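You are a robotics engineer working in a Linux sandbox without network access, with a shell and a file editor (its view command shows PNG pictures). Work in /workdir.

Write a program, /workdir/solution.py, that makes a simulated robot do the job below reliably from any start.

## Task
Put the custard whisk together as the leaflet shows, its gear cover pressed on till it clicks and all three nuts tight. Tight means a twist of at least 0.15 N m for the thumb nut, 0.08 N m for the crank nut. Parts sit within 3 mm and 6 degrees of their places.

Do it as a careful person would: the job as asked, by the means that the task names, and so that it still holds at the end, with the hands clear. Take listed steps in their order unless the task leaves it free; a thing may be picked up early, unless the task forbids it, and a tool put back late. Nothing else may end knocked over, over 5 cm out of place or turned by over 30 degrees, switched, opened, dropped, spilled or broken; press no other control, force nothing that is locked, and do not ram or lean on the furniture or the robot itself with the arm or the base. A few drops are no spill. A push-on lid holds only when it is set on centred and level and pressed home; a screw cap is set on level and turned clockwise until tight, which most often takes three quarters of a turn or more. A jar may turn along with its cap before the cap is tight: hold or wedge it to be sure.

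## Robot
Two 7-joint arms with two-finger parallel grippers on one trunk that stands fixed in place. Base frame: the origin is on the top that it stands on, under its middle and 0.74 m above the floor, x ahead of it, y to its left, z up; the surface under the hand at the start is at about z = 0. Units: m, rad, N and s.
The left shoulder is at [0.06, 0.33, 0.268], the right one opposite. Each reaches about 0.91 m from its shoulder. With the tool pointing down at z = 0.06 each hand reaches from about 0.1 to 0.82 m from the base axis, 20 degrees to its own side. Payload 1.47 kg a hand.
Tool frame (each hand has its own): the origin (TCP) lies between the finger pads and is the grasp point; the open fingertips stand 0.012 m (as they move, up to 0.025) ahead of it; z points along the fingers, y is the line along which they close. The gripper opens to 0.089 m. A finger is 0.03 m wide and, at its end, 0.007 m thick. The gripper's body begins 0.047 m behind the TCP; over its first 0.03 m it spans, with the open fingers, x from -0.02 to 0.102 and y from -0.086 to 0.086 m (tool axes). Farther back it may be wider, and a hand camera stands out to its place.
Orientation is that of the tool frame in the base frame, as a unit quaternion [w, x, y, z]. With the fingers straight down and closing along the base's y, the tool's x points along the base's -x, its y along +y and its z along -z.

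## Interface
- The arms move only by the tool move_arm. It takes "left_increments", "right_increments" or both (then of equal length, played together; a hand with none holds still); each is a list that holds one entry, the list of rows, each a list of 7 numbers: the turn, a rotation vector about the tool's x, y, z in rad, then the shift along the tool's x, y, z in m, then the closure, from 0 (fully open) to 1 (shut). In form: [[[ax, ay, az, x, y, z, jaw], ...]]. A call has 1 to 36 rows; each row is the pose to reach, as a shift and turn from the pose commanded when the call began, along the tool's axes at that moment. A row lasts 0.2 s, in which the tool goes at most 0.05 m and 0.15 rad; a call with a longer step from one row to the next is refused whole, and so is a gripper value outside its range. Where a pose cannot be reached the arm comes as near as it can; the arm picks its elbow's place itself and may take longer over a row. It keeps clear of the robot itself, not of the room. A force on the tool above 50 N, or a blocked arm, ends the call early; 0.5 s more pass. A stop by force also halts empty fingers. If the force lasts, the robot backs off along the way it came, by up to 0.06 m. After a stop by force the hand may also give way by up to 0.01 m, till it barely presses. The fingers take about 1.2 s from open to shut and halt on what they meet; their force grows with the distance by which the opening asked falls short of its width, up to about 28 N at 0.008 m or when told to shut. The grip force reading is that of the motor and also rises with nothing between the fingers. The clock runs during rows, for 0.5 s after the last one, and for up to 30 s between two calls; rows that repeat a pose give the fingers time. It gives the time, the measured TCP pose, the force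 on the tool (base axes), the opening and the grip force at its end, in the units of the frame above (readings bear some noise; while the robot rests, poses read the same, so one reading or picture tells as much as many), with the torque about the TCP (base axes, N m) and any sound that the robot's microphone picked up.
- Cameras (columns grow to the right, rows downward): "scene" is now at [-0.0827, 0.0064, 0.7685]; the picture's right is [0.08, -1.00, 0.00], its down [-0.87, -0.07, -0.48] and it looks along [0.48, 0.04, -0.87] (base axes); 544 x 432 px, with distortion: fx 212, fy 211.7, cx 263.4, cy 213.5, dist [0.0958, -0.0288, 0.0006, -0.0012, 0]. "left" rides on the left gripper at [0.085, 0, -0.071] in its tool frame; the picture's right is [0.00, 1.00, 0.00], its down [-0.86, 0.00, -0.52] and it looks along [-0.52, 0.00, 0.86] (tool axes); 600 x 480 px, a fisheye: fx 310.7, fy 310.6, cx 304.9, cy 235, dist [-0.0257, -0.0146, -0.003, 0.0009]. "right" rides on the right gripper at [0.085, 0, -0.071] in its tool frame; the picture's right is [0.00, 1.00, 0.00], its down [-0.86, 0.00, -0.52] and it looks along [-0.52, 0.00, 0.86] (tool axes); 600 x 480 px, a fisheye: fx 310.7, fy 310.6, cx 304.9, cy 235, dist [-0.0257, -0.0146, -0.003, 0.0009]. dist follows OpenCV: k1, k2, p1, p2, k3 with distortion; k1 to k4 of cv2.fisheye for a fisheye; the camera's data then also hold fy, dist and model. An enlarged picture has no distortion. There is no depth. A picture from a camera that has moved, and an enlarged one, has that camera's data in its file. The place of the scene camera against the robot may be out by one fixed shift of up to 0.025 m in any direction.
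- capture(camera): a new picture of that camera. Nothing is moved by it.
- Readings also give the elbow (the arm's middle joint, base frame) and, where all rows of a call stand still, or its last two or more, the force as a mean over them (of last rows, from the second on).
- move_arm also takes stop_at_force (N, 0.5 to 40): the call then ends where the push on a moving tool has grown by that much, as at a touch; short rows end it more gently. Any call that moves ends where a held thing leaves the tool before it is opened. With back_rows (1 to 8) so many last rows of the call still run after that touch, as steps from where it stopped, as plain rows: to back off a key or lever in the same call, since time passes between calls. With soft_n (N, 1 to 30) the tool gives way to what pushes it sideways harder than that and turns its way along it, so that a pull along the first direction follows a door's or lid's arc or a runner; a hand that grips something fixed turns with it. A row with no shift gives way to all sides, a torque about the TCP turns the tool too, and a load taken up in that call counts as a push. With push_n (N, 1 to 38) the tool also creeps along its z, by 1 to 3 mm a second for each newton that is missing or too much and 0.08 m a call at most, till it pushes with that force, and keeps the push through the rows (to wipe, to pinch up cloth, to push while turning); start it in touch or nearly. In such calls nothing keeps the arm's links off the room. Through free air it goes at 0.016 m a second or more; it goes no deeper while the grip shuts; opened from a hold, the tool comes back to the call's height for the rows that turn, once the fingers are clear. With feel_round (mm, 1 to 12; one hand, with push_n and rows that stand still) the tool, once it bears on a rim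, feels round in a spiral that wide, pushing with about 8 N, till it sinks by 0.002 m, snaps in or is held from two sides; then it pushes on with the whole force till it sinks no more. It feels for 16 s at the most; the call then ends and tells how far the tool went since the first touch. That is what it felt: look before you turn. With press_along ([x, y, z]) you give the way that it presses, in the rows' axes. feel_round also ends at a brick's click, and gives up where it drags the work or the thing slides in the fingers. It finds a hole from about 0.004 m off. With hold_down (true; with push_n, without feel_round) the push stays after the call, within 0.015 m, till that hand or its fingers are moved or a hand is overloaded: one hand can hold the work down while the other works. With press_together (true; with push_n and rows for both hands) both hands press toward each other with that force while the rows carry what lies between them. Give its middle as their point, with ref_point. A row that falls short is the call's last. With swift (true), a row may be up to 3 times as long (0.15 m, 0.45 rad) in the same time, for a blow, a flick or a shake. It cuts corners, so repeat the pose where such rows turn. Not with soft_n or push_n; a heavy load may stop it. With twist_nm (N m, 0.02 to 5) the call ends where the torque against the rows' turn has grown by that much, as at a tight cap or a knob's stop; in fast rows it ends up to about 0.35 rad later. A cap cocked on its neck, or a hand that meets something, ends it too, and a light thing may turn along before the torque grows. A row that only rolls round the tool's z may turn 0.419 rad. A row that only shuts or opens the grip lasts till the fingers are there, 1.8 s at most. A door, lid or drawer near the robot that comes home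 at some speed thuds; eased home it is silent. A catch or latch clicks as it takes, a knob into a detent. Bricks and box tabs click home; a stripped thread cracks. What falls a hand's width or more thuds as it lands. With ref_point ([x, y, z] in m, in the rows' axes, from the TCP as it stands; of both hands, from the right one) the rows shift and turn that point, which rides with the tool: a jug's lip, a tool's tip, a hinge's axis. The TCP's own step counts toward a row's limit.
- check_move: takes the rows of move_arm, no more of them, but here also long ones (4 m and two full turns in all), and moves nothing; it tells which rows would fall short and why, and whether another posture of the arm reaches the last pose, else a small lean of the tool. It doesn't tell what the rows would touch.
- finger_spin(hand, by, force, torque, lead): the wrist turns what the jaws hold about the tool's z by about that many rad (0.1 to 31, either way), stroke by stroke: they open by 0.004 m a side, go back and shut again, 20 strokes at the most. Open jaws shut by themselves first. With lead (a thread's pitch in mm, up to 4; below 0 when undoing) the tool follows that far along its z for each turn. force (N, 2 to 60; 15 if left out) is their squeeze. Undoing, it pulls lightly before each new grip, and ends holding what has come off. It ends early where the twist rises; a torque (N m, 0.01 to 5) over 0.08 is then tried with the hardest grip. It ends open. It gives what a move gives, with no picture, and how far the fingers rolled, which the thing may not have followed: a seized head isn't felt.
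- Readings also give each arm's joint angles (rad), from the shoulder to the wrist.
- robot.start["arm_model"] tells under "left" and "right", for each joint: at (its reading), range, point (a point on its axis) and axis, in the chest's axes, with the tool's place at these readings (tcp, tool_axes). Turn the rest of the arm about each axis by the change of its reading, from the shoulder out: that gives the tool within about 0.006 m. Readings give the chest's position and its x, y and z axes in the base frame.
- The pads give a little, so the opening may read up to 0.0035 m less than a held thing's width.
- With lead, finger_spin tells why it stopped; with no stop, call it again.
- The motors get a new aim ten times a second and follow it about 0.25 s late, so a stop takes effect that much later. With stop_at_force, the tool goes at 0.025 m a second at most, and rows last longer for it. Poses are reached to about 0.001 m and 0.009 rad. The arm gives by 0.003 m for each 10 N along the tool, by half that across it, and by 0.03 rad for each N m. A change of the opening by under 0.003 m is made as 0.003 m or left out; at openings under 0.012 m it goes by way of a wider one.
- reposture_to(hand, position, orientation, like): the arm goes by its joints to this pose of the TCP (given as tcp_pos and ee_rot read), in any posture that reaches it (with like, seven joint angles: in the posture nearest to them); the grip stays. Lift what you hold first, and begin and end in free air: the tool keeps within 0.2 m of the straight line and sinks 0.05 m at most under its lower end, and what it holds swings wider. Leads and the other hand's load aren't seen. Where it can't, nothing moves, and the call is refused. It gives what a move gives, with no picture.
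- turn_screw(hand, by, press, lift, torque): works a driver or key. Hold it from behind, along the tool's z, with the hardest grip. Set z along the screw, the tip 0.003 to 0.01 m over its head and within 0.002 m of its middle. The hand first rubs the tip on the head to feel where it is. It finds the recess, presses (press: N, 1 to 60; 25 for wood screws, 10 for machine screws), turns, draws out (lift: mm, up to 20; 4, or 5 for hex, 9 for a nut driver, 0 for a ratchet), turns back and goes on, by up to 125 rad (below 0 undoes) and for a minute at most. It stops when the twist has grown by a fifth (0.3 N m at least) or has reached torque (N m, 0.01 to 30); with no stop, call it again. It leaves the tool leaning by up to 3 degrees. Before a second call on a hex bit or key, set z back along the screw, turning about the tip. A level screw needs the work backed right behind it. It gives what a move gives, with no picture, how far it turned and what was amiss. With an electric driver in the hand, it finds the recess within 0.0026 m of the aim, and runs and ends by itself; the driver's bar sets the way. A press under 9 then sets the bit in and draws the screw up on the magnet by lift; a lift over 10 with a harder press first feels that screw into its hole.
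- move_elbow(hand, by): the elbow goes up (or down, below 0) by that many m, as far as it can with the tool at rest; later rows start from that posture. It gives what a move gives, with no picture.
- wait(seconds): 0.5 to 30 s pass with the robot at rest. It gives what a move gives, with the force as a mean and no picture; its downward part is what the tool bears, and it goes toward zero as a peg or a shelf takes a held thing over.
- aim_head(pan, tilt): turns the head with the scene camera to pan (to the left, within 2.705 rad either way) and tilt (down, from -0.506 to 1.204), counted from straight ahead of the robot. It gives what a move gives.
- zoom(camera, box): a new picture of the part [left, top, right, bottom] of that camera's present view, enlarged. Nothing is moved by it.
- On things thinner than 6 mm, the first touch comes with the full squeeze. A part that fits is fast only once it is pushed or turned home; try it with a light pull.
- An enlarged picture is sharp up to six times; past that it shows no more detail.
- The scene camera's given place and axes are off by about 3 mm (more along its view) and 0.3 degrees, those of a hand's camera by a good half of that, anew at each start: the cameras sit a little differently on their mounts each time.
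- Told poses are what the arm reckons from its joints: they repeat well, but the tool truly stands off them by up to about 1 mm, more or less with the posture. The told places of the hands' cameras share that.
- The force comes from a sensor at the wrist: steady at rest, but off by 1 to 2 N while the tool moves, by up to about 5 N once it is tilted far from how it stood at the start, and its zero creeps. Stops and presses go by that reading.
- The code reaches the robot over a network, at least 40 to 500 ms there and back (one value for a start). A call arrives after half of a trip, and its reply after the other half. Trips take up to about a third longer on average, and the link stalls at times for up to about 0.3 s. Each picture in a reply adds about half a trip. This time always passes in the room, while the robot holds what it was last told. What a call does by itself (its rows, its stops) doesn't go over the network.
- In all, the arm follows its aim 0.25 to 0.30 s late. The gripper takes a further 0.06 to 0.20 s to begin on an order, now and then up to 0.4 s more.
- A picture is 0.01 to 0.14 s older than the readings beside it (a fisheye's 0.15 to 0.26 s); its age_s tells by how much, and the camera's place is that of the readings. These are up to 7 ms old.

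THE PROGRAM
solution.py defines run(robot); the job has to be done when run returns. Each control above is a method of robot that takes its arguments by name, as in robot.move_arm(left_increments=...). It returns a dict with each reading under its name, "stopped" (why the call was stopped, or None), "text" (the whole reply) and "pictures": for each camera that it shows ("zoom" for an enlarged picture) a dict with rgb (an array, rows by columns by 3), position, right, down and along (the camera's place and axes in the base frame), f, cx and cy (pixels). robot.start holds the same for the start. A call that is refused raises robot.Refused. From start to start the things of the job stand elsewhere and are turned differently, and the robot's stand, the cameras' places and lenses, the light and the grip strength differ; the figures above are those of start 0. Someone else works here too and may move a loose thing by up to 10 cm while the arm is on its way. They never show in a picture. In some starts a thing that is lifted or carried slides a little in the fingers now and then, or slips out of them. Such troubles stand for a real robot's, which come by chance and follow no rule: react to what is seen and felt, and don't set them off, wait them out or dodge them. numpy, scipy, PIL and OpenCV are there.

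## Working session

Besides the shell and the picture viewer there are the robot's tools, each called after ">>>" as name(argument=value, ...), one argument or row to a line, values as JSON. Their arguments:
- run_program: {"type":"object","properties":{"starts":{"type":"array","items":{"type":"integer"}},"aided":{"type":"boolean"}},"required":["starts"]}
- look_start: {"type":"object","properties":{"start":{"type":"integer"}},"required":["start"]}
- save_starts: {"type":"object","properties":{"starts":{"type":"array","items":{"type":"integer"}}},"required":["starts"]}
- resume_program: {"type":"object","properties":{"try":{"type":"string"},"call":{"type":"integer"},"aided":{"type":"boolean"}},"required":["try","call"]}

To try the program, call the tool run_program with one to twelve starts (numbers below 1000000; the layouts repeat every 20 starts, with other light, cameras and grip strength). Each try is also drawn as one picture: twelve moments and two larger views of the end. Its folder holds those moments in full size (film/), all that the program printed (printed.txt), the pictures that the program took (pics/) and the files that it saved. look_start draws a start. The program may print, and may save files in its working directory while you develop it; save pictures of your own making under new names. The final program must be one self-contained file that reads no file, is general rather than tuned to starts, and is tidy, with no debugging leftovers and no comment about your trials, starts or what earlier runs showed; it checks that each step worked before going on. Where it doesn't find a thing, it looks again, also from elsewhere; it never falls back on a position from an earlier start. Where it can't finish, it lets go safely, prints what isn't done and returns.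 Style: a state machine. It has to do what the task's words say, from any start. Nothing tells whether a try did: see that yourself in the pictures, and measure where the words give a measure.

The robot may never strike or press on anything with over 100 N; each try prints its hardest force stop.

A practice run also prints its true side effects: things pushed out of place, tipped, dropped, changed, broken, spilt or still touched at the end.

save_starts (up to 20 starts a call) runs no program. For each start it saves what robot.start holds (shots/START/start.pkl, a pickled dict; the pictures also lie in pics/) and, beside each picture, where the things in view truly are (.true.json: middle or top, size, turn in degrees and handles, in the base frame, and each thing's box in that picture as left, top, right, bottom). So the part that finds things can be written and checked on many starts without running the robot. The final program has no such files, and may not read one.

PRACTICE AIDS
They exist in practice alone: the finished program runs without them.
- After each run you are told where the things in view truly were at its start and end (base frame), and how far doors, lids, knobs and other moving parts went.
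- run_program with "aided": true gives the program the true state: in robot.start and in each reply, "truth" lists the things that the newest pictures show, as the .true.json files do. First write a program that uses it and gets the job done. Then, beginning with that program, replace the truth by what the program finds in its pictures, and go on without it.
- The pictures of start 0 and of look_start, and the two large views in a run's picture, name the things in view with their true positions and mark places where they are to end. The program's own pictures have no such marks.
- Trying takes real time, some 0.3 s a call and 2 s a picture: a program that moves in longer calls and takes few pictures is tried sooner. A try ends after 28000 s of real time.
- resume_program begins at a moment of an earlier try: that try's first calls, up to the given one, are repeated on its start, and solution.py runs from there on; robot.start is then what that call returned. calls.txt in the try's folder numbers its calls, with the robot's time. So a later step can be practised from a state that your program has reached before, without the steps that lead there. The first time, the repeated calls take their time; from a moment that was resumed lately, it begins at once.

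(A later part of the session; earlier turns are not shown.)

```bash
cd /workdir && ls && wc -l dev/*.py && cat dev/p0_head.py dev/p1_shape.py
```

```text
__pycache__
dev
pics
runs
shots
solution.py
start0
tools
v
    52 dev/exp_arm.py
    74 dev/lib.py
    32 dev/models_fit.py
   122 dev/p0_head.py
   123 dev/p1_shape.py
   167 dev/p1b_parts.py
   232 dev/p2_vision.py
   191 dev/p3_arm.py
   281 dev/p4_table.py
   279 dev/p5_plan.py
   505 dev/p6_job.py
    32 dev/shim.py
    18 dev/x_exp.py
    61 dev/x_run.py
    22 dev/x_survey.py
  2191 total
"""Assembles the custard whisk with two arms.

Each part is found by its colour, measured by fitting its edges in the hand cameras' pictures, stood
upright if need be, measured again in the fingers and set in its place by sight and touch.
"""
import itertools
from dataclasses import dataclass, field
from functools import lru_cache

import cv2
import numpy as np
from scipy.spatial import ConvexHull, cKDTree
from scipy.spatial.transform import Rotation

MM = 1e-3
DEG = np.pi / 180
EX, EY, EZ = np.eye(3)


class Trouble(Exception):
    """A step did not work; the state machine decides what to do about it."""


# ---------------------------------------------------------------------------------------------
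# Rigid motions (4 x 4 matrices)
# ---------------------------------------------------------------------------------------------

def unit(v):
    return v / (np.linalg.norm(v, axis=-1, keepdims=True) + 1e-12)


def norm(v):
    return float(np.linalg.norm(v))


def wrap(angle, period=2 * np.pi):
    return (angle + period / 2) % period - period / 2


def turn(rotvec):
    pose = np.eye(4)
    pose[:3, :3] = cv2.Rodrigues(np.array(rotvec, float))[0]
    return pose


def shift(vector):
    pose = np.eye(4)
    pose[:3, 3] = vector
    return pose


def spin(angle):
    return turn(EZ * angle)


def frame(x, y, z, position):
    return shift(position) @ turn(Rotation.from_matrix(np.c_[x, y, z]).as_rotvec())


def placed(pose, position):
    pose = pose.copy()
    pose[:3, 3] = position
    return pose


def inverse(pose):
    result = np.eye(4)
    result[:3, :3] = pose[:3, :3].T
    result[:3, 3] = -pose[:3, :3].T @ pose[:3, 3]
    return result


def apply(pose, points):
    return np.asarray(points) @ pose[:3, :3].T + pose[:3, 3]


def rotvec_of(pose):
    sine = np.array([pose[2, 1] - pose[1, 2], pose[0, 2] - pose[2, 0], pose[1, 0] - pose[0, 1]]) / 2
    cosine = (pose[0, 0] + pose[1, 1] + pose[2, 2] - 1) / 2
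    if cosine < -0.99:
        return Rotation.from_matrix(pose[:3, :3]).as_rotvec()
    return sine / (norm(sine) + 1e-15) * np.arctan2(norm(sine), cosine)


def angle_between(a, b):
    return float(np.arctan2(norm(np.cross(a, b)), np.dot(a, b)))


def swing(a, b):
    """The rotation vector of the least turn that takes direction a to direction b."""
    axis = np.cross(a, b)
    if norm(axis) < 1e-9:
        axis = np.cross(a, EX if abs(a[0]) < 0.9 else EY)
    return unit(axis) * angle_between(a, b)


def tilt_of(pose):
    return angle_between(pose[:3, 2], EZ)


def yaw_of(pose):
    level = turn(swing(pose[:3, 2], EZ)) @ pose
    return float(np.arctan2(level[1, 0], level[0, 0]))


def heading(angle):
    return np.array([np.cos(angle), np.sin(angle), 0.0])


def gap_between(a, b):
    """Distance and angle between two poses."""
    return norm(a[:3, 3] - b[:3, 3]), norm(rotvec_of(inverse(a) @ b))


FINGERS_DOWN = np.diag([-1.0, 1.0, -1.0, 1.0])


def tool_pose(position, yaw=0.0, pitch=0.0):
    """The tool pointing down; with pitch, its fingers lean away from the camera's side."""
    return shift(position) @ spin(yaw) @ FINGERS_DOWN @ turn(-EY * pitch)


# ---------------------------------------------------------------------------------------------
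# Shapes: the edges that a camera sees of a part, and the convex lumps that hide them
# ---------------------------------------------------------------------------------------------

def circle(radius, z, count=32, phase=0.0, at=(0.0, 0.0)):
    angles = phase + np.arange(count) * 2 * np.pi / count
    return np.c_[at[0] + radius * np.cos(angles), at[1] + radius * np.sin(angles), np.full(count, z)]


def hexagon(across_flats, z, phase=0.0):
    return circle(across_flats / np.sqrt(3), z, 6, phase)


def rectangle(x0, x1, y0, y1, z):
    return np.array([[x0, y0, z], [x1, y0, z], [x1, y1, z], [x0, y1, z]], float)


def lathe(profile, count=32, at=(0.0, 0.0)):
    return [circle(radius, z, count, at=at) for radius, z in profile]


def block(x0, x1, y0, y1, z0, z1):
    return [rectangle(x0, x1, y0, y1, z0), rectangle(x0, x1, y0, y1, z1)]


def wire(a, b, radius):
    along = shift(a) @ turn(swing(EZ, np.subtract(b, a)))
    return [apply(along, circle(radius, z, 14)) for z in (0, norm(np.subtract(b, a)))]


class Shape:
    """Made of lofts (stacks of convex loops) and rims (lines on a face), given in mm."""

    def __init__(self, lofts, rims=(), hidden=(), spacing=0.8, walls=()):
        self.recipe = lofts, rims, hidden
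        rows = [row for loops in lofts for row in self.loft_edges(loops)]
        for loop, normal in rims:
            rows.append((loop, np.roll(loop, -1, 0), *[np.tile(normal, (len(loop), 1))] * 2))
        a, b, self.face_a, self.face_b = (np.concatenate(column) for column in zip(*rows))
        self.ends = np.stack([a, b], 1) * MM
        cosine = (self.face_a * self.face_b).sum(1)
        self.sharp = (cosine < np.cos(28 * DEG)) | (np.arange(len(a)) >= len(a) - sum(len(r[0]) for r in rims))
        length = np.linalg.norm(b - a, axis=1)
        count = np.ceil(length / spacing).astype(int)
        self.edge = np.repeat(np.arange(len(a)), count)
        self.share = np.concatenate([(np.arange(n) + 0.5) / n for n in count])[:, None]
        self.points = (a[self.edge] * (1 - self.share) + b[self.edge] * self.share) * MM
        self.tangents = unit(b - a)[self.edge]
        self.lengths = (length / np.maximum(count, 1))[self.edge]
        self.lumps = [np.vstack(loops[i:i + 2]) * MM
                      for loops in (*lofts, *hidden) for i in range(len(loops) - 1)]
        planes = [np.unique(ConvexHull(lump).equations.round(6), axis=0) for lump in self.lumps]
        self.planes = np.vstack(planes).astype(np.float32)
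        self.first_plane = np.cumsum([0] + [len(p) for p in planes[:-1]])
        corners = np.vstack(self.lumps)
        self.corners = corners[ConvexHull(corners).vertices]
        self.middle = (corners.min(0) + corners.max(0)) / 2
        self.radius = float(np.linalg.norm(self.corners - self.middle, axis=1).max())
        bulkiest = max(self.lumps, key=lambda lump: ConvexHull(lump).volume)
        self.core = bulkiest.mean(0) + (bulkiest - bulkiest.mean(0)) * np.resize([0.5, 0.8, 0.7], len(bulkiest))[:, None]
        outline = np.vstack([self.points, corners, np.reshape(walls, (-1, 3)) * MM])
        self.skin = outline[np.unique(np.rint(outline / (3 * MM)), axis=0, return_index=True)[1]]
        self.templates = {}

    @staticmethod
    def loft_edges(loops):
        up = unit(loops[-1].mean(0) - loops[0].mean(0))
        faces = [np.tile(-up, (len(loops[0]), 1))]
        for low, high in zip(loops, loops[1:]):
            faces.append(unit(np.cross(np.roll(low, -1, 0) - low, high - low)))
            yield low, high, np.roll(faces[-1], 1, 0), faces[-1]
        faces.append(-faces[0])
        for loop, below, above in zip(loops, faces, faces[1:]):
            yield loop, np.roll(loop, -1, 0), below, above

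    def distance(self, points):
        """About how near the nearest of the points comes to the shape; below zero, it is inside."""
        height = np.asarray(points, np.float32) @ self.planes[:, :3].T + self.planes[:, 3]
        return float(np.maximum.reduceat(height, self.first_plane, 1).min())

    def hides(self, points, eye):
        """Which of the points this shape hides from the eye (all in the shape's frame)."""
        points = np.asarray(points, np.float32).reshape(-1, 3)
        height = points @ self.planes[:, :3].T + self.planes[:, 3]
        rate = (self.planes[:, :3] @ eye + self.planes[:, 3]).astype(np.float32) - height
        crossing = -height / np.where(np.abs(rate) < 1e-9, 1e-9, rate)
        enter = np.maximum.reduceat(np.where(rate < 0, crossing, 0), self.first_plane, 1)
        leave = np.minimum.reduceat(np.where(rate >= 0, crossing, 1), self.first_plane, 1)
        return (np.maximum(enter, 0) < np.minimum(leave, 1)).any(1)

    def seen_from(self, eye, most=700):
        """Indices of the edge points that the eye sees, and the length of edge (mm) that each stands for."""
        sight = eye - self.ends.mean(1)
        front_a, front_b = (self.face_a * sight).sum(1) > 0, (self.face_b * sight).sum(1) > 0
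        weight = np.where(front_a != front_b, 1.0, 0.6 * (self.sharp & front_a))[self.edge]
        weight *= self.lengths * np.linalg.norm(np.cross(self.tangents, unit(eye - self.points)), axis=1)
        total = np.cumsum(weight)
        index, count = np.unique(np.searchsorted(total, (np.arange(most) + 0.5) / most * total[-1]),
                                 return_counts=True)
        outward = unit(self.face_a + self.face_b)[self.edge[index]]
        free = ~self.hides(self.points[index] + 0.12 * MM * outward, eye)
        return index[free], count[free] * total[-1] / most

    def template(self, direction):
        """A few edge points as seen from afar in about this direction."""
        key = tuple(np.round(direction * 5).astype(int))
        if key not in self.templates:
            index, weight = self.seen_from(self.middle + 0.25 * unit(np.array(key, float)), 220)
            self.templates[key] = self.points[index] - self.middle, self.tangents[index], weight / weight.sum()
        return self.templates[key]


def joined(parts):
    """One shape of several, each at its pose."""
    lofts, rims, hidden = [], [], []
    for shape, pose in parts:
        pose = placed(pose, pose[:3, 3] / MM)
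        lofts += [[apply(pose, loop) for loop in loops] for loops in shape.recipe[0]]
        rims += [(apply(pose, loop), pose[:3, :3] @ normal) for loop, normal in shape.recipe[1]]
        hidden += [[apply(pose, loop) for loop in loops] for loops in shape.recipe[2]]
    return Shape(lofts, rims, hidden)
```

```bash
cd /workdir && cat dev/p1b_parts.py dev/p2_vision.py
```

```text
# ---------------------------------------------------------------------------------------------
# The gripper
# ---------------------------------------------------------------------------------------------

WIDEST = 88.8 * MM


def tip_reach(opening):
    """How far the fingertips stand ahead of the TCP; they swing forward on their links as they shut."""
    return np.sqrt((55 * MM) ** 2 - (opening / 2 - 9 * MM) ** 2) - 30.7 * MM


@lru_cache(None)
def hand_boxes(opening):
    """The hand at an opening (mm) as boxes in the tool's frame: x0, x1, y0, y1, z0, z1 in mm."""
    y, z = opening / 2, tip_reach(opening * MM) / MM
    finger = [(-15, 15, y, y + 8.5, z - 14, z), (-15, 15, y, y + 13, z - 38, z - 14),
              (-17, 17, y + 2, y + 24, z - 51, z - 38), (-20, 20, y + 4, y + 36, z - 75, z - 51)]
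    other = [(x0, x1, -y1, -y0, z0, z1) for x0, x1, y0, y1, z0, z1 in finger]
    body = [(-21, 21, -62, 62, -77, -47), (-40, 40, -66, 66, -150, -77), (40, 104, -46, 46, -150, -52),
            (-46, 46, -46, 46, -260, -150)]
    return np.array(finger + other + body, float)


@lru_cache(None)
def hand_points(opening):
    low, high = hand_boxes(opening)[:, None, ::2], hand_boxes(opening)[:, None, 1::2]
    return (low + (high - low) * np.array(list(itertools.product((0, 0.5, 1), repeat=3)))).reshape(-1, 3) * MM


@lru_cache(None)
def hand_shape(opening):
    return Shape([block(*(box + [-1, 1, -1, 1, -1, 1])) for box in hand_boxes(opening)[:10]], spacing=100)


def finger_outline():
    """The open fingers' outline as the hand's camera sees it."""
    lines = [((-13.56, 44.4, -22), (-13.56, 44.49, 9)), ((-12, 44.4, 9.57), (12, 44.4, 9.71)),
             ((15, 52.47, -3), (15, 52.43, 9)), ((15, 47.5, 10.37), (15, 50.5, 10.37)),
             ((15, 53.42, -23), (15, 53.37, -8))]
    rims = [(np.array(line) * [1, side, 1], unit(EX - EZ)) for line in lines for side in (1, -1)]
    return Shape([], rims, [block(-1, 1, -1, 1, 20, 22)], spacing=0.3)


# ---------------------------------------------------------------------------------------------
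# The whisk's parts and what else stands on the table (mm; z up from each thing's underside)
# ---------------------------------------------------------------------------------------------

def teeth(root, count, phase):
    def section(z, share, tip):
        side = np.array([[root - 1, 1.63 * share, z], [root + 2.6, 1.63 * share, z], [tip, 0.63 * share, z]])
        return np.vstack([side * [1, -1, 1], side[::-1]])

    tooth = [section(0, 0.37, root + 4.55), section(2, 1, root + 5.05),
             section(10, 1, root + 5.05), section(12, 0.37, root + 4.55)]
    return [[apply(spin(phase + k * 2 * np.pi / count), loop) for loop in tooth] for k in range(count)]


def nut_shape(radius, boss, height):
    profile = [(boss, 0), (boss, 5.2), (radius, 5.9), (radius, height - 0.7), (radius - 0.8, height)]
    return Shape([lathe(profile)], [(circle(3.3, height), EZ), (circle(3.3, 0), -EZ)])


def beater_shape():
    loop = [(3, 24), (13, 25.3), (19.5, 32.3), (19.5, 50), (13, 60), (3, 64)]
    wires = [wire(*[heading(angle) * radius + EZ * z for radius, z in ends], 1.25)
             for angle in np.radians([45, 135, 225, 315]) for ends in zip(loop, loop[1:])]
    return Shape([lathe([(3, 0), (3.95, 1.2), (3.95, 85.5)], 24), SQUARE_TIP, *wires])


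def bridge_shape():
    holes = [(circle(radius, z, at=(side * x, 0)), EZ)
             for radius, x, z in ((3.2, STUD_X, 10), (4.17, SOCKET_X, 14)) for side in (1, -1)]
    return Shape([block(-105, 105, -29, 29, 0, 10), block(-55.3, 55.3, -26, 26, 10, 14),
                  lathe([(4, 14), (4, 48.3)], 24), lathe([(3, 48.3), (3, 60.8), (2, 62.3)], 24)], holes)


def jar_shape():
    lofts, rims = [], [(circle(68.7, LUG_TOP, 72), EZ)]
    for side in (1, -1):
        lofts += [block(*sorted((side * 68, side * 101.8)), -13.75, 13.75, 66.5, LUG_TOP),
                  lathe([(3, LUG_TOP), (3, 103.5), (2, 105)], 24, (side * STUD_X, 0)),
                  lathe([(9.9, SOCKET_FLOOR), (9.9, SOCKET_TOP)], at=(side * SOCKET_X, 0))]
        rims.append((circle(7.4, SOCKET_TOP, at=(side * SOCKET_X, 0)), EZ))
    ring = [[apply(spin(k * np.pi / 10), loop) for loop in block(65, 68.4, -10.8, 10.8, 65, LUG_TOP - 0.5)]
            for k in range(20)]
    return Shape(lofts, rims, ring, walls=[circle(68.5, z, 72) for z in (2, 18, 34, 50)])


def leaflet_shape():
    """A sheet that leans back on a prop; its origin is the middle of its lower edge."""
    def on_sheet(*points):
        return np.array([[up * np.cos(62 * DEG), across, up * np.sin(62 * DEG)] for across, up in points])

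    lines = [on_sheet((-202, up), (202, up)) for up in (8, 98, 188)]
    lines += [on_sheet((across, low), (across, high)) for across, low, high in
              ((-202, 8, 278), (-101, 98, 278), (-50.5, 8, 98), (0, 98, 278), (101, 8, 278), (202, 8, 278))]
    body = [rectangle(1, 193, -210, 210, 0), rectangle(142, 146, -210, 210, 265)]
    return Shape([body], [(line, np.array([-0.883, 0, 0.469])) for line in lines], spacing=3)


STUD_X, SOCKET_X, LUG_TOP, SOCKET_TOP, SOCKET_FLOOR = 88, 37.5, 81.5, 28.5, 10.5
SQUARE_TIP = [circle(3.93, 85.5, 4), circle(3.93, 98, 4), circle(1.63, 102, 4)]
HEX_HEAD = [hexagon(14, 23), hexagon(14, 33.5), hexagon(11.8, 35)]
SHAPES = {
    "jar": jar_shape(),
    "beater": beater_shape(),
    "bridge": bridge_shape(),
    "thumb nut": nut_shape(12.3, 7.75, 18),
    "crank nut": nut_shape(11.3, 7.95, 16),
    "small gear": Shape([lathe([(12, 0), (12, 12)]), *teeth(12, 12, 15 * DEG)], [(circle(4.3, 12, 4), EZ)]),
    "large gear": Shape([lathe([(19.5, 0), (19.5, 12)]), lathe([(10, 12), (10, 23)]), HEX_HEAD, *teeth(19.5, 18, 0)]),
    "cover": Shape([block(-59.1, 59.1, -29, 29, 0, 25)], [(circle(10.55, 25), EZ)]),
    "crank": Shape([[hexagon(24.2, 0), hexagon(24.2, 12)], block(10, 62, -6.3, 6.3, 0, 8),
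                    lathe([(5.8, 8), (10.4, 16), (10.4, 36), (7, 40)], at=(54, 0))],
                   [(hexagon(14.6, 12), EZ), (hexagon(14.6, 0), -EZ)]),
    "board": Shape([block(-120, 120, -135, 135, 0, 10)], spacing=3),
    "leaflet": leaflet_shape(),
    "wall": Shape([block(0, 50, -900, 900, 0, 600)], spacing=1000),
    "arm base": Shape([lathe([(65, 0), (65, 12)], 16), lathe([(52, 12), (52, 200)], 16),
                       lathe([(62, 200), (62, 300)], 16)], spacing=8),
    "mast": Shape([lathe([(50, 0), (50, 70)], 16), block(-110, 55, -45, 55, 70, 150),
                   lathe([(30, 150), (30, 300)], 12, (-50, 0))], spacing=8),
    "block": Shape([block(-20, 20, -65, 65, 0, 18)], [(circle(4.3, 18, at=(0, y)), EZ) for y in (45, -45)]),
}


def rests(azimuths, *bases, period=360):
    """Orientations: each base one, turned round the vertical in so many steps."""
    return [spin(k * period * DEG / azimuths) @ base for base in bases for k in range(azimuths)]


def leaning(tilts, rolls=(0,), step=20):
    """Orientations of a round part whose axis leans by these angles, to any side."""
    return [pose for tilt in tilts for pose in rests(max(1, round(360 * np.sin(tilt * DEG) / step)),
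                                                     *[turn(EY * tilt * DEG) @ spin(roll * DEG) for roll in rolls])]


@dataclass
class Kind:
    """What there is to know of a loose part to find it."""
    count: int
    tint: str
    spread: float
    slack: float
    rests: list


NUT_RESTS = leaning((0, 20, 40, 62, 90, 115, 140, 160, 180))
ON_EDGE = turn(EX * np.pi / 2)
KINDS = {
    "bridge": Kind(1, "red", 40 * MM, 45 * MM, rests(72, np.eye(4), period=180)),
    "large gear": Kind(1, "yellow", 12 * MM, 10 * MM, leaning((0, 14, 28, 45, 120), (0, 6.7, 13.3), 16)),
    "cover": Kind(1, "blue", 22 * MM, 30 * MM, rests(45, np.eye(4), period=180)),
    "crank": Kind(1, "dark", 7 * MM, 40 * MM, rests(45, np.eye(4), ON_EDGE, ON_EDGE.T, turn(EY * 153 * DEG))),
    "crank nut": Kind(1, "yellow", 7 * MM, 9 * MM, NUT_RESTS),
    "thumb nut": Kind(2, "dark", 7 * MM, 9 * MM, NUT_RESTS),
    "beater": Kind(2, "busy", 12 * MM, 25 * MM, leaning((0,), (0, 22, 45, 67)) + leaning((70, 92, 114), (0, 45), 6)),
    "small gear": Kind(2, "busy", 9 * MM, 12 * MM, leaning((0, 15, 30, 45, 90), (0, 7.5, 15, 22.5), 16)),
}
KEYS = {
    "beater": Shape([SQUARE_TIP], spacing=0.2),
    "small gear": Shape([], [(circle(4.3, 12, 4), EZ)], [lathe([(12, 0), (12, 12)])], spacing=0.2),
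    "large gear": Shape([HEX_HEAD], hidden=[lathe([(4, 35), (4, 44)])], spacing=0.3),
}


# ---------------------------------------------------------------------------------------------
# Pictures, and fitting a shape's edges to them
# ---------------------------------------------------------------------------------------------

class View:
    """A picture without distortion and its camera's pose (x right, y down, z along the view)."""

    def __init__(self, rgb, camera, focal, centre, blockers=(), white=None):
        self.rgb, self.camera, self.focal, self.centre = rgb, camera, focal, np.array(centre, float)
        self.blockers, self.white = list(blockers), white
        self.maps = {}

    def behind(self, blockers):
        """The same picture, with more shapes that may stand in the way."""
        view = View(self.rgb, self.camera, self.focal, self.centre, self.blockers + blockers, self.white)
        view.maps = self.maps
        return view

    @property
    def eye(self):
        return self.camera[:3, 3]

    def project(self, points):
        local = apply(inverse(self.camera), points)
        depth = np.maximum(local[..., 2:], 1e-3)
        return self.centre + self.focal * local[..., :2] / depth, depth[..., 0]

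    def ray(self, pixels):
        flat = (np.asarray(pixels, float) - self.centre) / self.focal
        return unit(np.concatenate([flat, np.ones_like(flat[..., :1])], -1) @ self.camera[:3, :3].T)

    def on_plane(self, pixels, height):
        ray = self.ray(pixels)
        return self.eye + ray * (height - self.eye[2]) / np.minimum(ray[..., 2:], -1e-3)

    def inside(self, pixels, border=3):
        return ((pixels > border) & (pixels < np.array(self.rgb.shape[1::-1]) - 1 - border)).all(-1)

    def sees(self, points):
        free = self.inside(self.project(points)[0])
        for shape, pose in self.blockers:
            middle = apply(pose, shape.middle) - self.eye
            near = free & (np.linalg.norm(np.cross(unit(points - self.eye), middle), axis=1) < shape.radius)
            if near.any():
                local = inverse(pose)
                free[near] = ~shape.hides(apply(local, points[near]), apply(local, self.eye))
        return free

    def tensor(self, blur):
        """The colour gradient's outer product at each pixel."""
        if blur not in self.maps:
            image = cv2.GaussianBlur(np.log(self.rgb.astype(np.float32) + 20), (0, 0), blur)
            gx, gy = (cv2.Sobel(image, cv2.CV_32F, *order, scale=blur / 8) for order in ((1, 0), (0, 1)))
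            self.maps[blur] = np.dstack([(gx * gx).mean(2), (gx * gy).mean(2), (gy * gy).mean(2)])
        return self.maps[blur]

    def silhouette(self, shapes):
        mask = np.zeros(self.rgb.shape[:2], np.uint8)
        for shape, pose in shapes:
            for lump in shape.lumps if len(shape.lumps) < 11 else [shape.corners]:
                pixels = np.clip(self.project(apply(pose, lump))[0], -2e4, 2e4)
                cv2.fillConvexPoly(mask, cv2.convexHull(pixels.astype(np.int32)), 1)
        return mask

    def chroma(self):
        """Each pixel's red and blue against its green, and its green, as logarithms."""
        red, green, blue = cv2.split(np.log(cv2.GaussianBlur(self.rgb.astype(np.float32), (0, 0), 1.2) + 4))
        return red - green, blue - green, green

    def tint(self, name):
        """From 0 to 1, where the picture has this colour; busy is where edges run in all directions."""
        if name not in self.maps:
            warm, cool, light = self.chroma()
            warm, cool = warm - self.white[0], cool - self.white[1]
            per_mm = MM * self.focal / self.eye[2]
            small = cv2.resize(light, None, fx=0.25 / per_mm, fy=0.25 / per_mm, interpolation=cv2.INTER_AREA)
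            light -= cv2.resize(cv2.morphologyEx(small, cv2.MORPH_CLOSE, np.ones((11, 11))), light.shape[::-1])
            red = warm > 0.7
            yellow = ~red & (cool < np.clip(-0.2 - 1.6 * warm, -0.68, -0.3))
            dark = (light < -0.7) & (cool > -0.2) & (warm < 0.2)
            tensor = self.tensor(1.1)
            tensor = tensor / (tensor[..., :1] + tensor[..., 2:] + 0.045 ** 2)
            xx, xy, yy = cv2.split(cv2.GaussianBlur(tensor, (0, 0), min(3 * per_mm, 8)))
            tints = {"red": red, "yellow": yellow, "dark": dark, "blue": ~dark & (cool - warm > 0.08),
                     "ivory": (light > -0.4) & (np.abs(warm) < 0.1) & (np.abs(cool) < 0.15),
                     "wood": ~red & ~yellow & (warm > 0.1) & (cool < -0.2),
                     "busy": np.clip(5 * (xx + yy - np.hypot(xx - yy, 2 * xy)) - 0.15, 0, 1)}
            self.maps.update({key: tint.astype(np.float32) for key, tint in tints.items()})
        return self.maps[name]

    def aimed(self, point, reach, size):
        """The part of the picture round a point, as a camera aimed at that point would take it."""
        camera = placed(turn(swing(self.camera[:3, 2], point - self.eye)) @ self.camera, self.eye)
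        view = View(None, camera, size / 2 * norm(point - self.eye) / reach, [size / 2] * 2, self.blockers, self.white)
        grid = np.dstack(np.meshgrid(np.arange(size), np.arange(size)))
        pixels = self.project(self.eye + view.ray(grid))[0].astype(np.float32)
        shrink = np.linalg.norm(pixels[size // 2, size // 2 + 1] - pixels[size // 2, size // 2])
        rgb = cv2.GaussianBlur(self.rgb, (0, 0), max(0.4 * shrink, 0.3))
        view.rgb = cv2.remap(rgb, pixels, None, cv2.INTER_LINEAR, borderMode=cv2.BORDER_REPLICATE)
        return view


def edge_strength(tensor, nx, ny):
    """The gradient across an edge with this normal, less that along it."""
    xx, xy, yy = tensor[..., 0], tensor[..., 1], tensor[..., 2]
    across = np.maximum(xx * nx * nx + 2 * xy * nx * ny + yy * ny * ny, 0)
    return np.sqrt(across) - 1.3 * np.sqrt(np.maximum(xx + yy - across, 0))


def match_edges(view, pixels, normals, reach):
    """For each pixel, the offset along its normal to the likeliest edge, and how clear that edge is."""
    blur = 1.1 if reach < 5 else 1.8 if reach < 12 else 3.0
    step = 0.6 * blur
    offsets = np.arange(-int(reach / step) - 1, int(reach / step) + 2) * step
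    line = (pixels[:, None] + offsets[None, :, None] * normals[:, None]).astype(np.float32)
    tangent = (normals[:, None, ::-1] * [1, -1] * 1.5 * blur).astype(np.float32)
    tensor = sum(cv2.remap(view.tensor(blur), line + k * tangent, None, cv2.INTER_LINEAR) for k in (-1, 0, 1)) / 3
    strength = edge_strength(tensor, normals[:, :1], normals[:, 1:])
    left, middle, right = strength[:, :-2], strength[:, 1:-1], strength[:, 2:]
    clear = np.where((middle >= left) & (middle > right) & (middle > 0.004), middle / (np.abs(middle) + 0.02), 0)
    best = (clear * np.exp(-1.2 * (offsets[1:-1] / reach) ** 2)).argmax(1)
    rows = np.arange(len(best))
    left, middle, right = left[rows, best], middle[rows, best], right[rows, best]
    finer = 0.5 * (left - right) / np.minimum(left + right - 2 * middle, -1e-9)
    return offsets[best + 1] + np.clip(finer, -0.5, 0.5) * step, clear[rows, best]


@dataclass
class Fit:
    pose: np.ndarray
    scores: np.ndarray
    lengths: np.ndarray
    slips: np.ndarray

    @property
    def score(self):
        """The share of the edges in sight that were found."""
        return float(np.average(self.scores, weights=self.lengths + 1e-6))

    @property
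    def support(self):
        """The length of edge found, less a toll on that looked for; this ranks poses of one part."""
        return float(np.mean(self.lengths * (self.scores - 0.25)))


def visible_edges(shape, pose, view, most, least=0.3):
    index, weight = shape.seen_from(apply(inverse(pose), view.eye), most)
    free = view.sees(apply(pose, shape.points[index]))
    length = max(weight[free].sum(), least * weight.sum(), 1e-9)
    return index[free], weight[free] / length, length


def edge_normals(view, points, tangents):
    pixels, depth = view.project(points)
    along = unit(view.project(points + 0.1 * MM * tangents)[0] - pixels)
    return pixels, along[:, ::-1] * [1, -1], depth


def fit_edges(shape, pose, views, reach=3 * MM, loose=(10 * MM, 20 * DEG), axes=np.eye(3), play=0.3 * MM, most=600):
    """Moves the shape until its edges lie on those in the views.

    reach: how far off the first pose may be. loose: the spread allowed round it, as shift and turn (one value
    or three, along the given axes). play: how far each view's camera may stand off its told place.
    """
    first, count = pose, 6 + 2 * len(views)
    spread = np.r_[np.ones(3) * loose[0], np.ones(3) * loose[1]]
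    prior = np.zeros((count, count))
    prior[:6, :6] = np.kron(np.eye(2), axes) @ np.diag(spread ** -2) @ np.kron(np.eye(2), axes).T
    prior[6:, 6:] = np.eye(count - 6) * play ** -2
    slips, scores = np.zeros((len(views), 2)), np.zeros(len(views))
    for stage, share in enumerate((1, 1, 0.7, 0.5, 0.35, 0.25, 0.15, 0.1, 0, 0)):
        if stage % 3 == 0:
            seen = [visible_edges(shape, pose, view, most) for view in views]
        pivot = apply(pose, shape.middle)
        terms = []
        for k, (view, (index, weight, _)) in enumerate(zip(views, seen)):
            if len(index) < 5:
                scores[k] = 0.0
                continue
            points = apply(pose, shape.points[index])
            pixels, normals, depth = edge_normals(view, points, shape.tangents[index] @ pose[:3, :3].T)
            scale = view.focal / depth
            window = max(share * reach * scale.mean(), 2.2, 0.25 * MM * scale.mean())
            offset, clear = match_edges(view, pixels + slips[k] * scale.mean(), normals, window)
            scores[k] = float(weight @ (clear * np.exp(-(offset / window / 0.55) ** 2)))
            slope = (pixels - view.centre) / view.focal
            push = np.c_[normals, -(normals * slope).sum(1)] @ view.camera[:3, :3].T
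            jacobian = np.zeros((len(index), count))
            jacobian[:, :6] = np.c_[push, np.cross(points - pivot, push)]
            jacobian[:, 6 + 2 * k:8 + 2 * k] = normals
            terms.append((jacobian, offset / scale, weight * clear, 0.35 * window / scale.mean()))
        state = np.r_[pivot - apply(first, shape.middle), rotvec_of(pose @ first.T), slips.ravel()]
        step = np.zeros(count)
        for _ in range(4):
            hessian, gradient = prior.copy(), -prior @ state
            for jacobian, offset, weight, noise in terms:
                weight = 60 * weight / (noise ** 2 + (offset - jacobian @ step) ** 2)
                hessian += jacobian.T @ (jacobian * weight[:, None])
                gradient += jacobian.T @ (offset * weight)
            step = np.linalg.solve(hessian, gradient)
        pose = shift(pivot + step[:3]) @ turn(step[3:6]) @ shift(-pivot) @ pose
        slips += step[6:].reshape(-1, 2)
    return Fit(pose, scores, np.array([length for _, _, length in seen]), slips)


def stitched(left, right):
    """One wide picture from two enlarged ones that were taken from the same place."""
    spans = [(np.array([[0, 0], view.rgb.shape[1::-1]]) - view.centre) * left.focal / view.focal for view in (left, right)]
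    low = np.array([spans[0][0, 0], max(span[0, 1] for span in spans)])
    size = (np.array([spans[1][1, 0], min(span[1, 1] for span in spans)]) - low - 1).astype(int)
    halves = []
    for view in (left, right):
        scale = left.focal / view.focal
        halves.append(cv2.warpAffine(view.rgb, np.c_[np.eye(2) * scale, -low - view.centre * scale], tuple(size)))
    first, last = int(spans[1][0, 0] - low[0]) + 3, int(spans[0][1, 0] - low[0]) - 3
    gain = np.sqrt(halves[1][:, first:last].mean((0, 1)) / halves[0][:, first:last].mean((0, 1)))
    share = np.clip((np.arange(size[0]) - first) / (last - first), 0, 1)[None, :, None]
    rgb = np.clip(halves[0] * gain * (1 - share) + halves[1] / gain * share, 0, 255).astype(np.uint8)
    return View(rgb, left.camera, left.focal, -low, left.blockers, left.white)


def table_colour(views):
    """The bare table's chroma: that of the bluer half of what the views show of the work area."""
    samples = []
    for view in views:
        pixels = view.project(GRID[::3, ::3].reshape(-1, 3))[0]
        columns, rows = pixels[view.inside(pixels)].astype(int).T
        samples.append(np.c_[tuple(plane[rows, columns] for plane in view.chroma()[:2])])
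    samples = np.vstack(samples)
    return np.median(samples[samples[:, 1] > np.percentile(samples[:, 1], 45)], axis=0)
```

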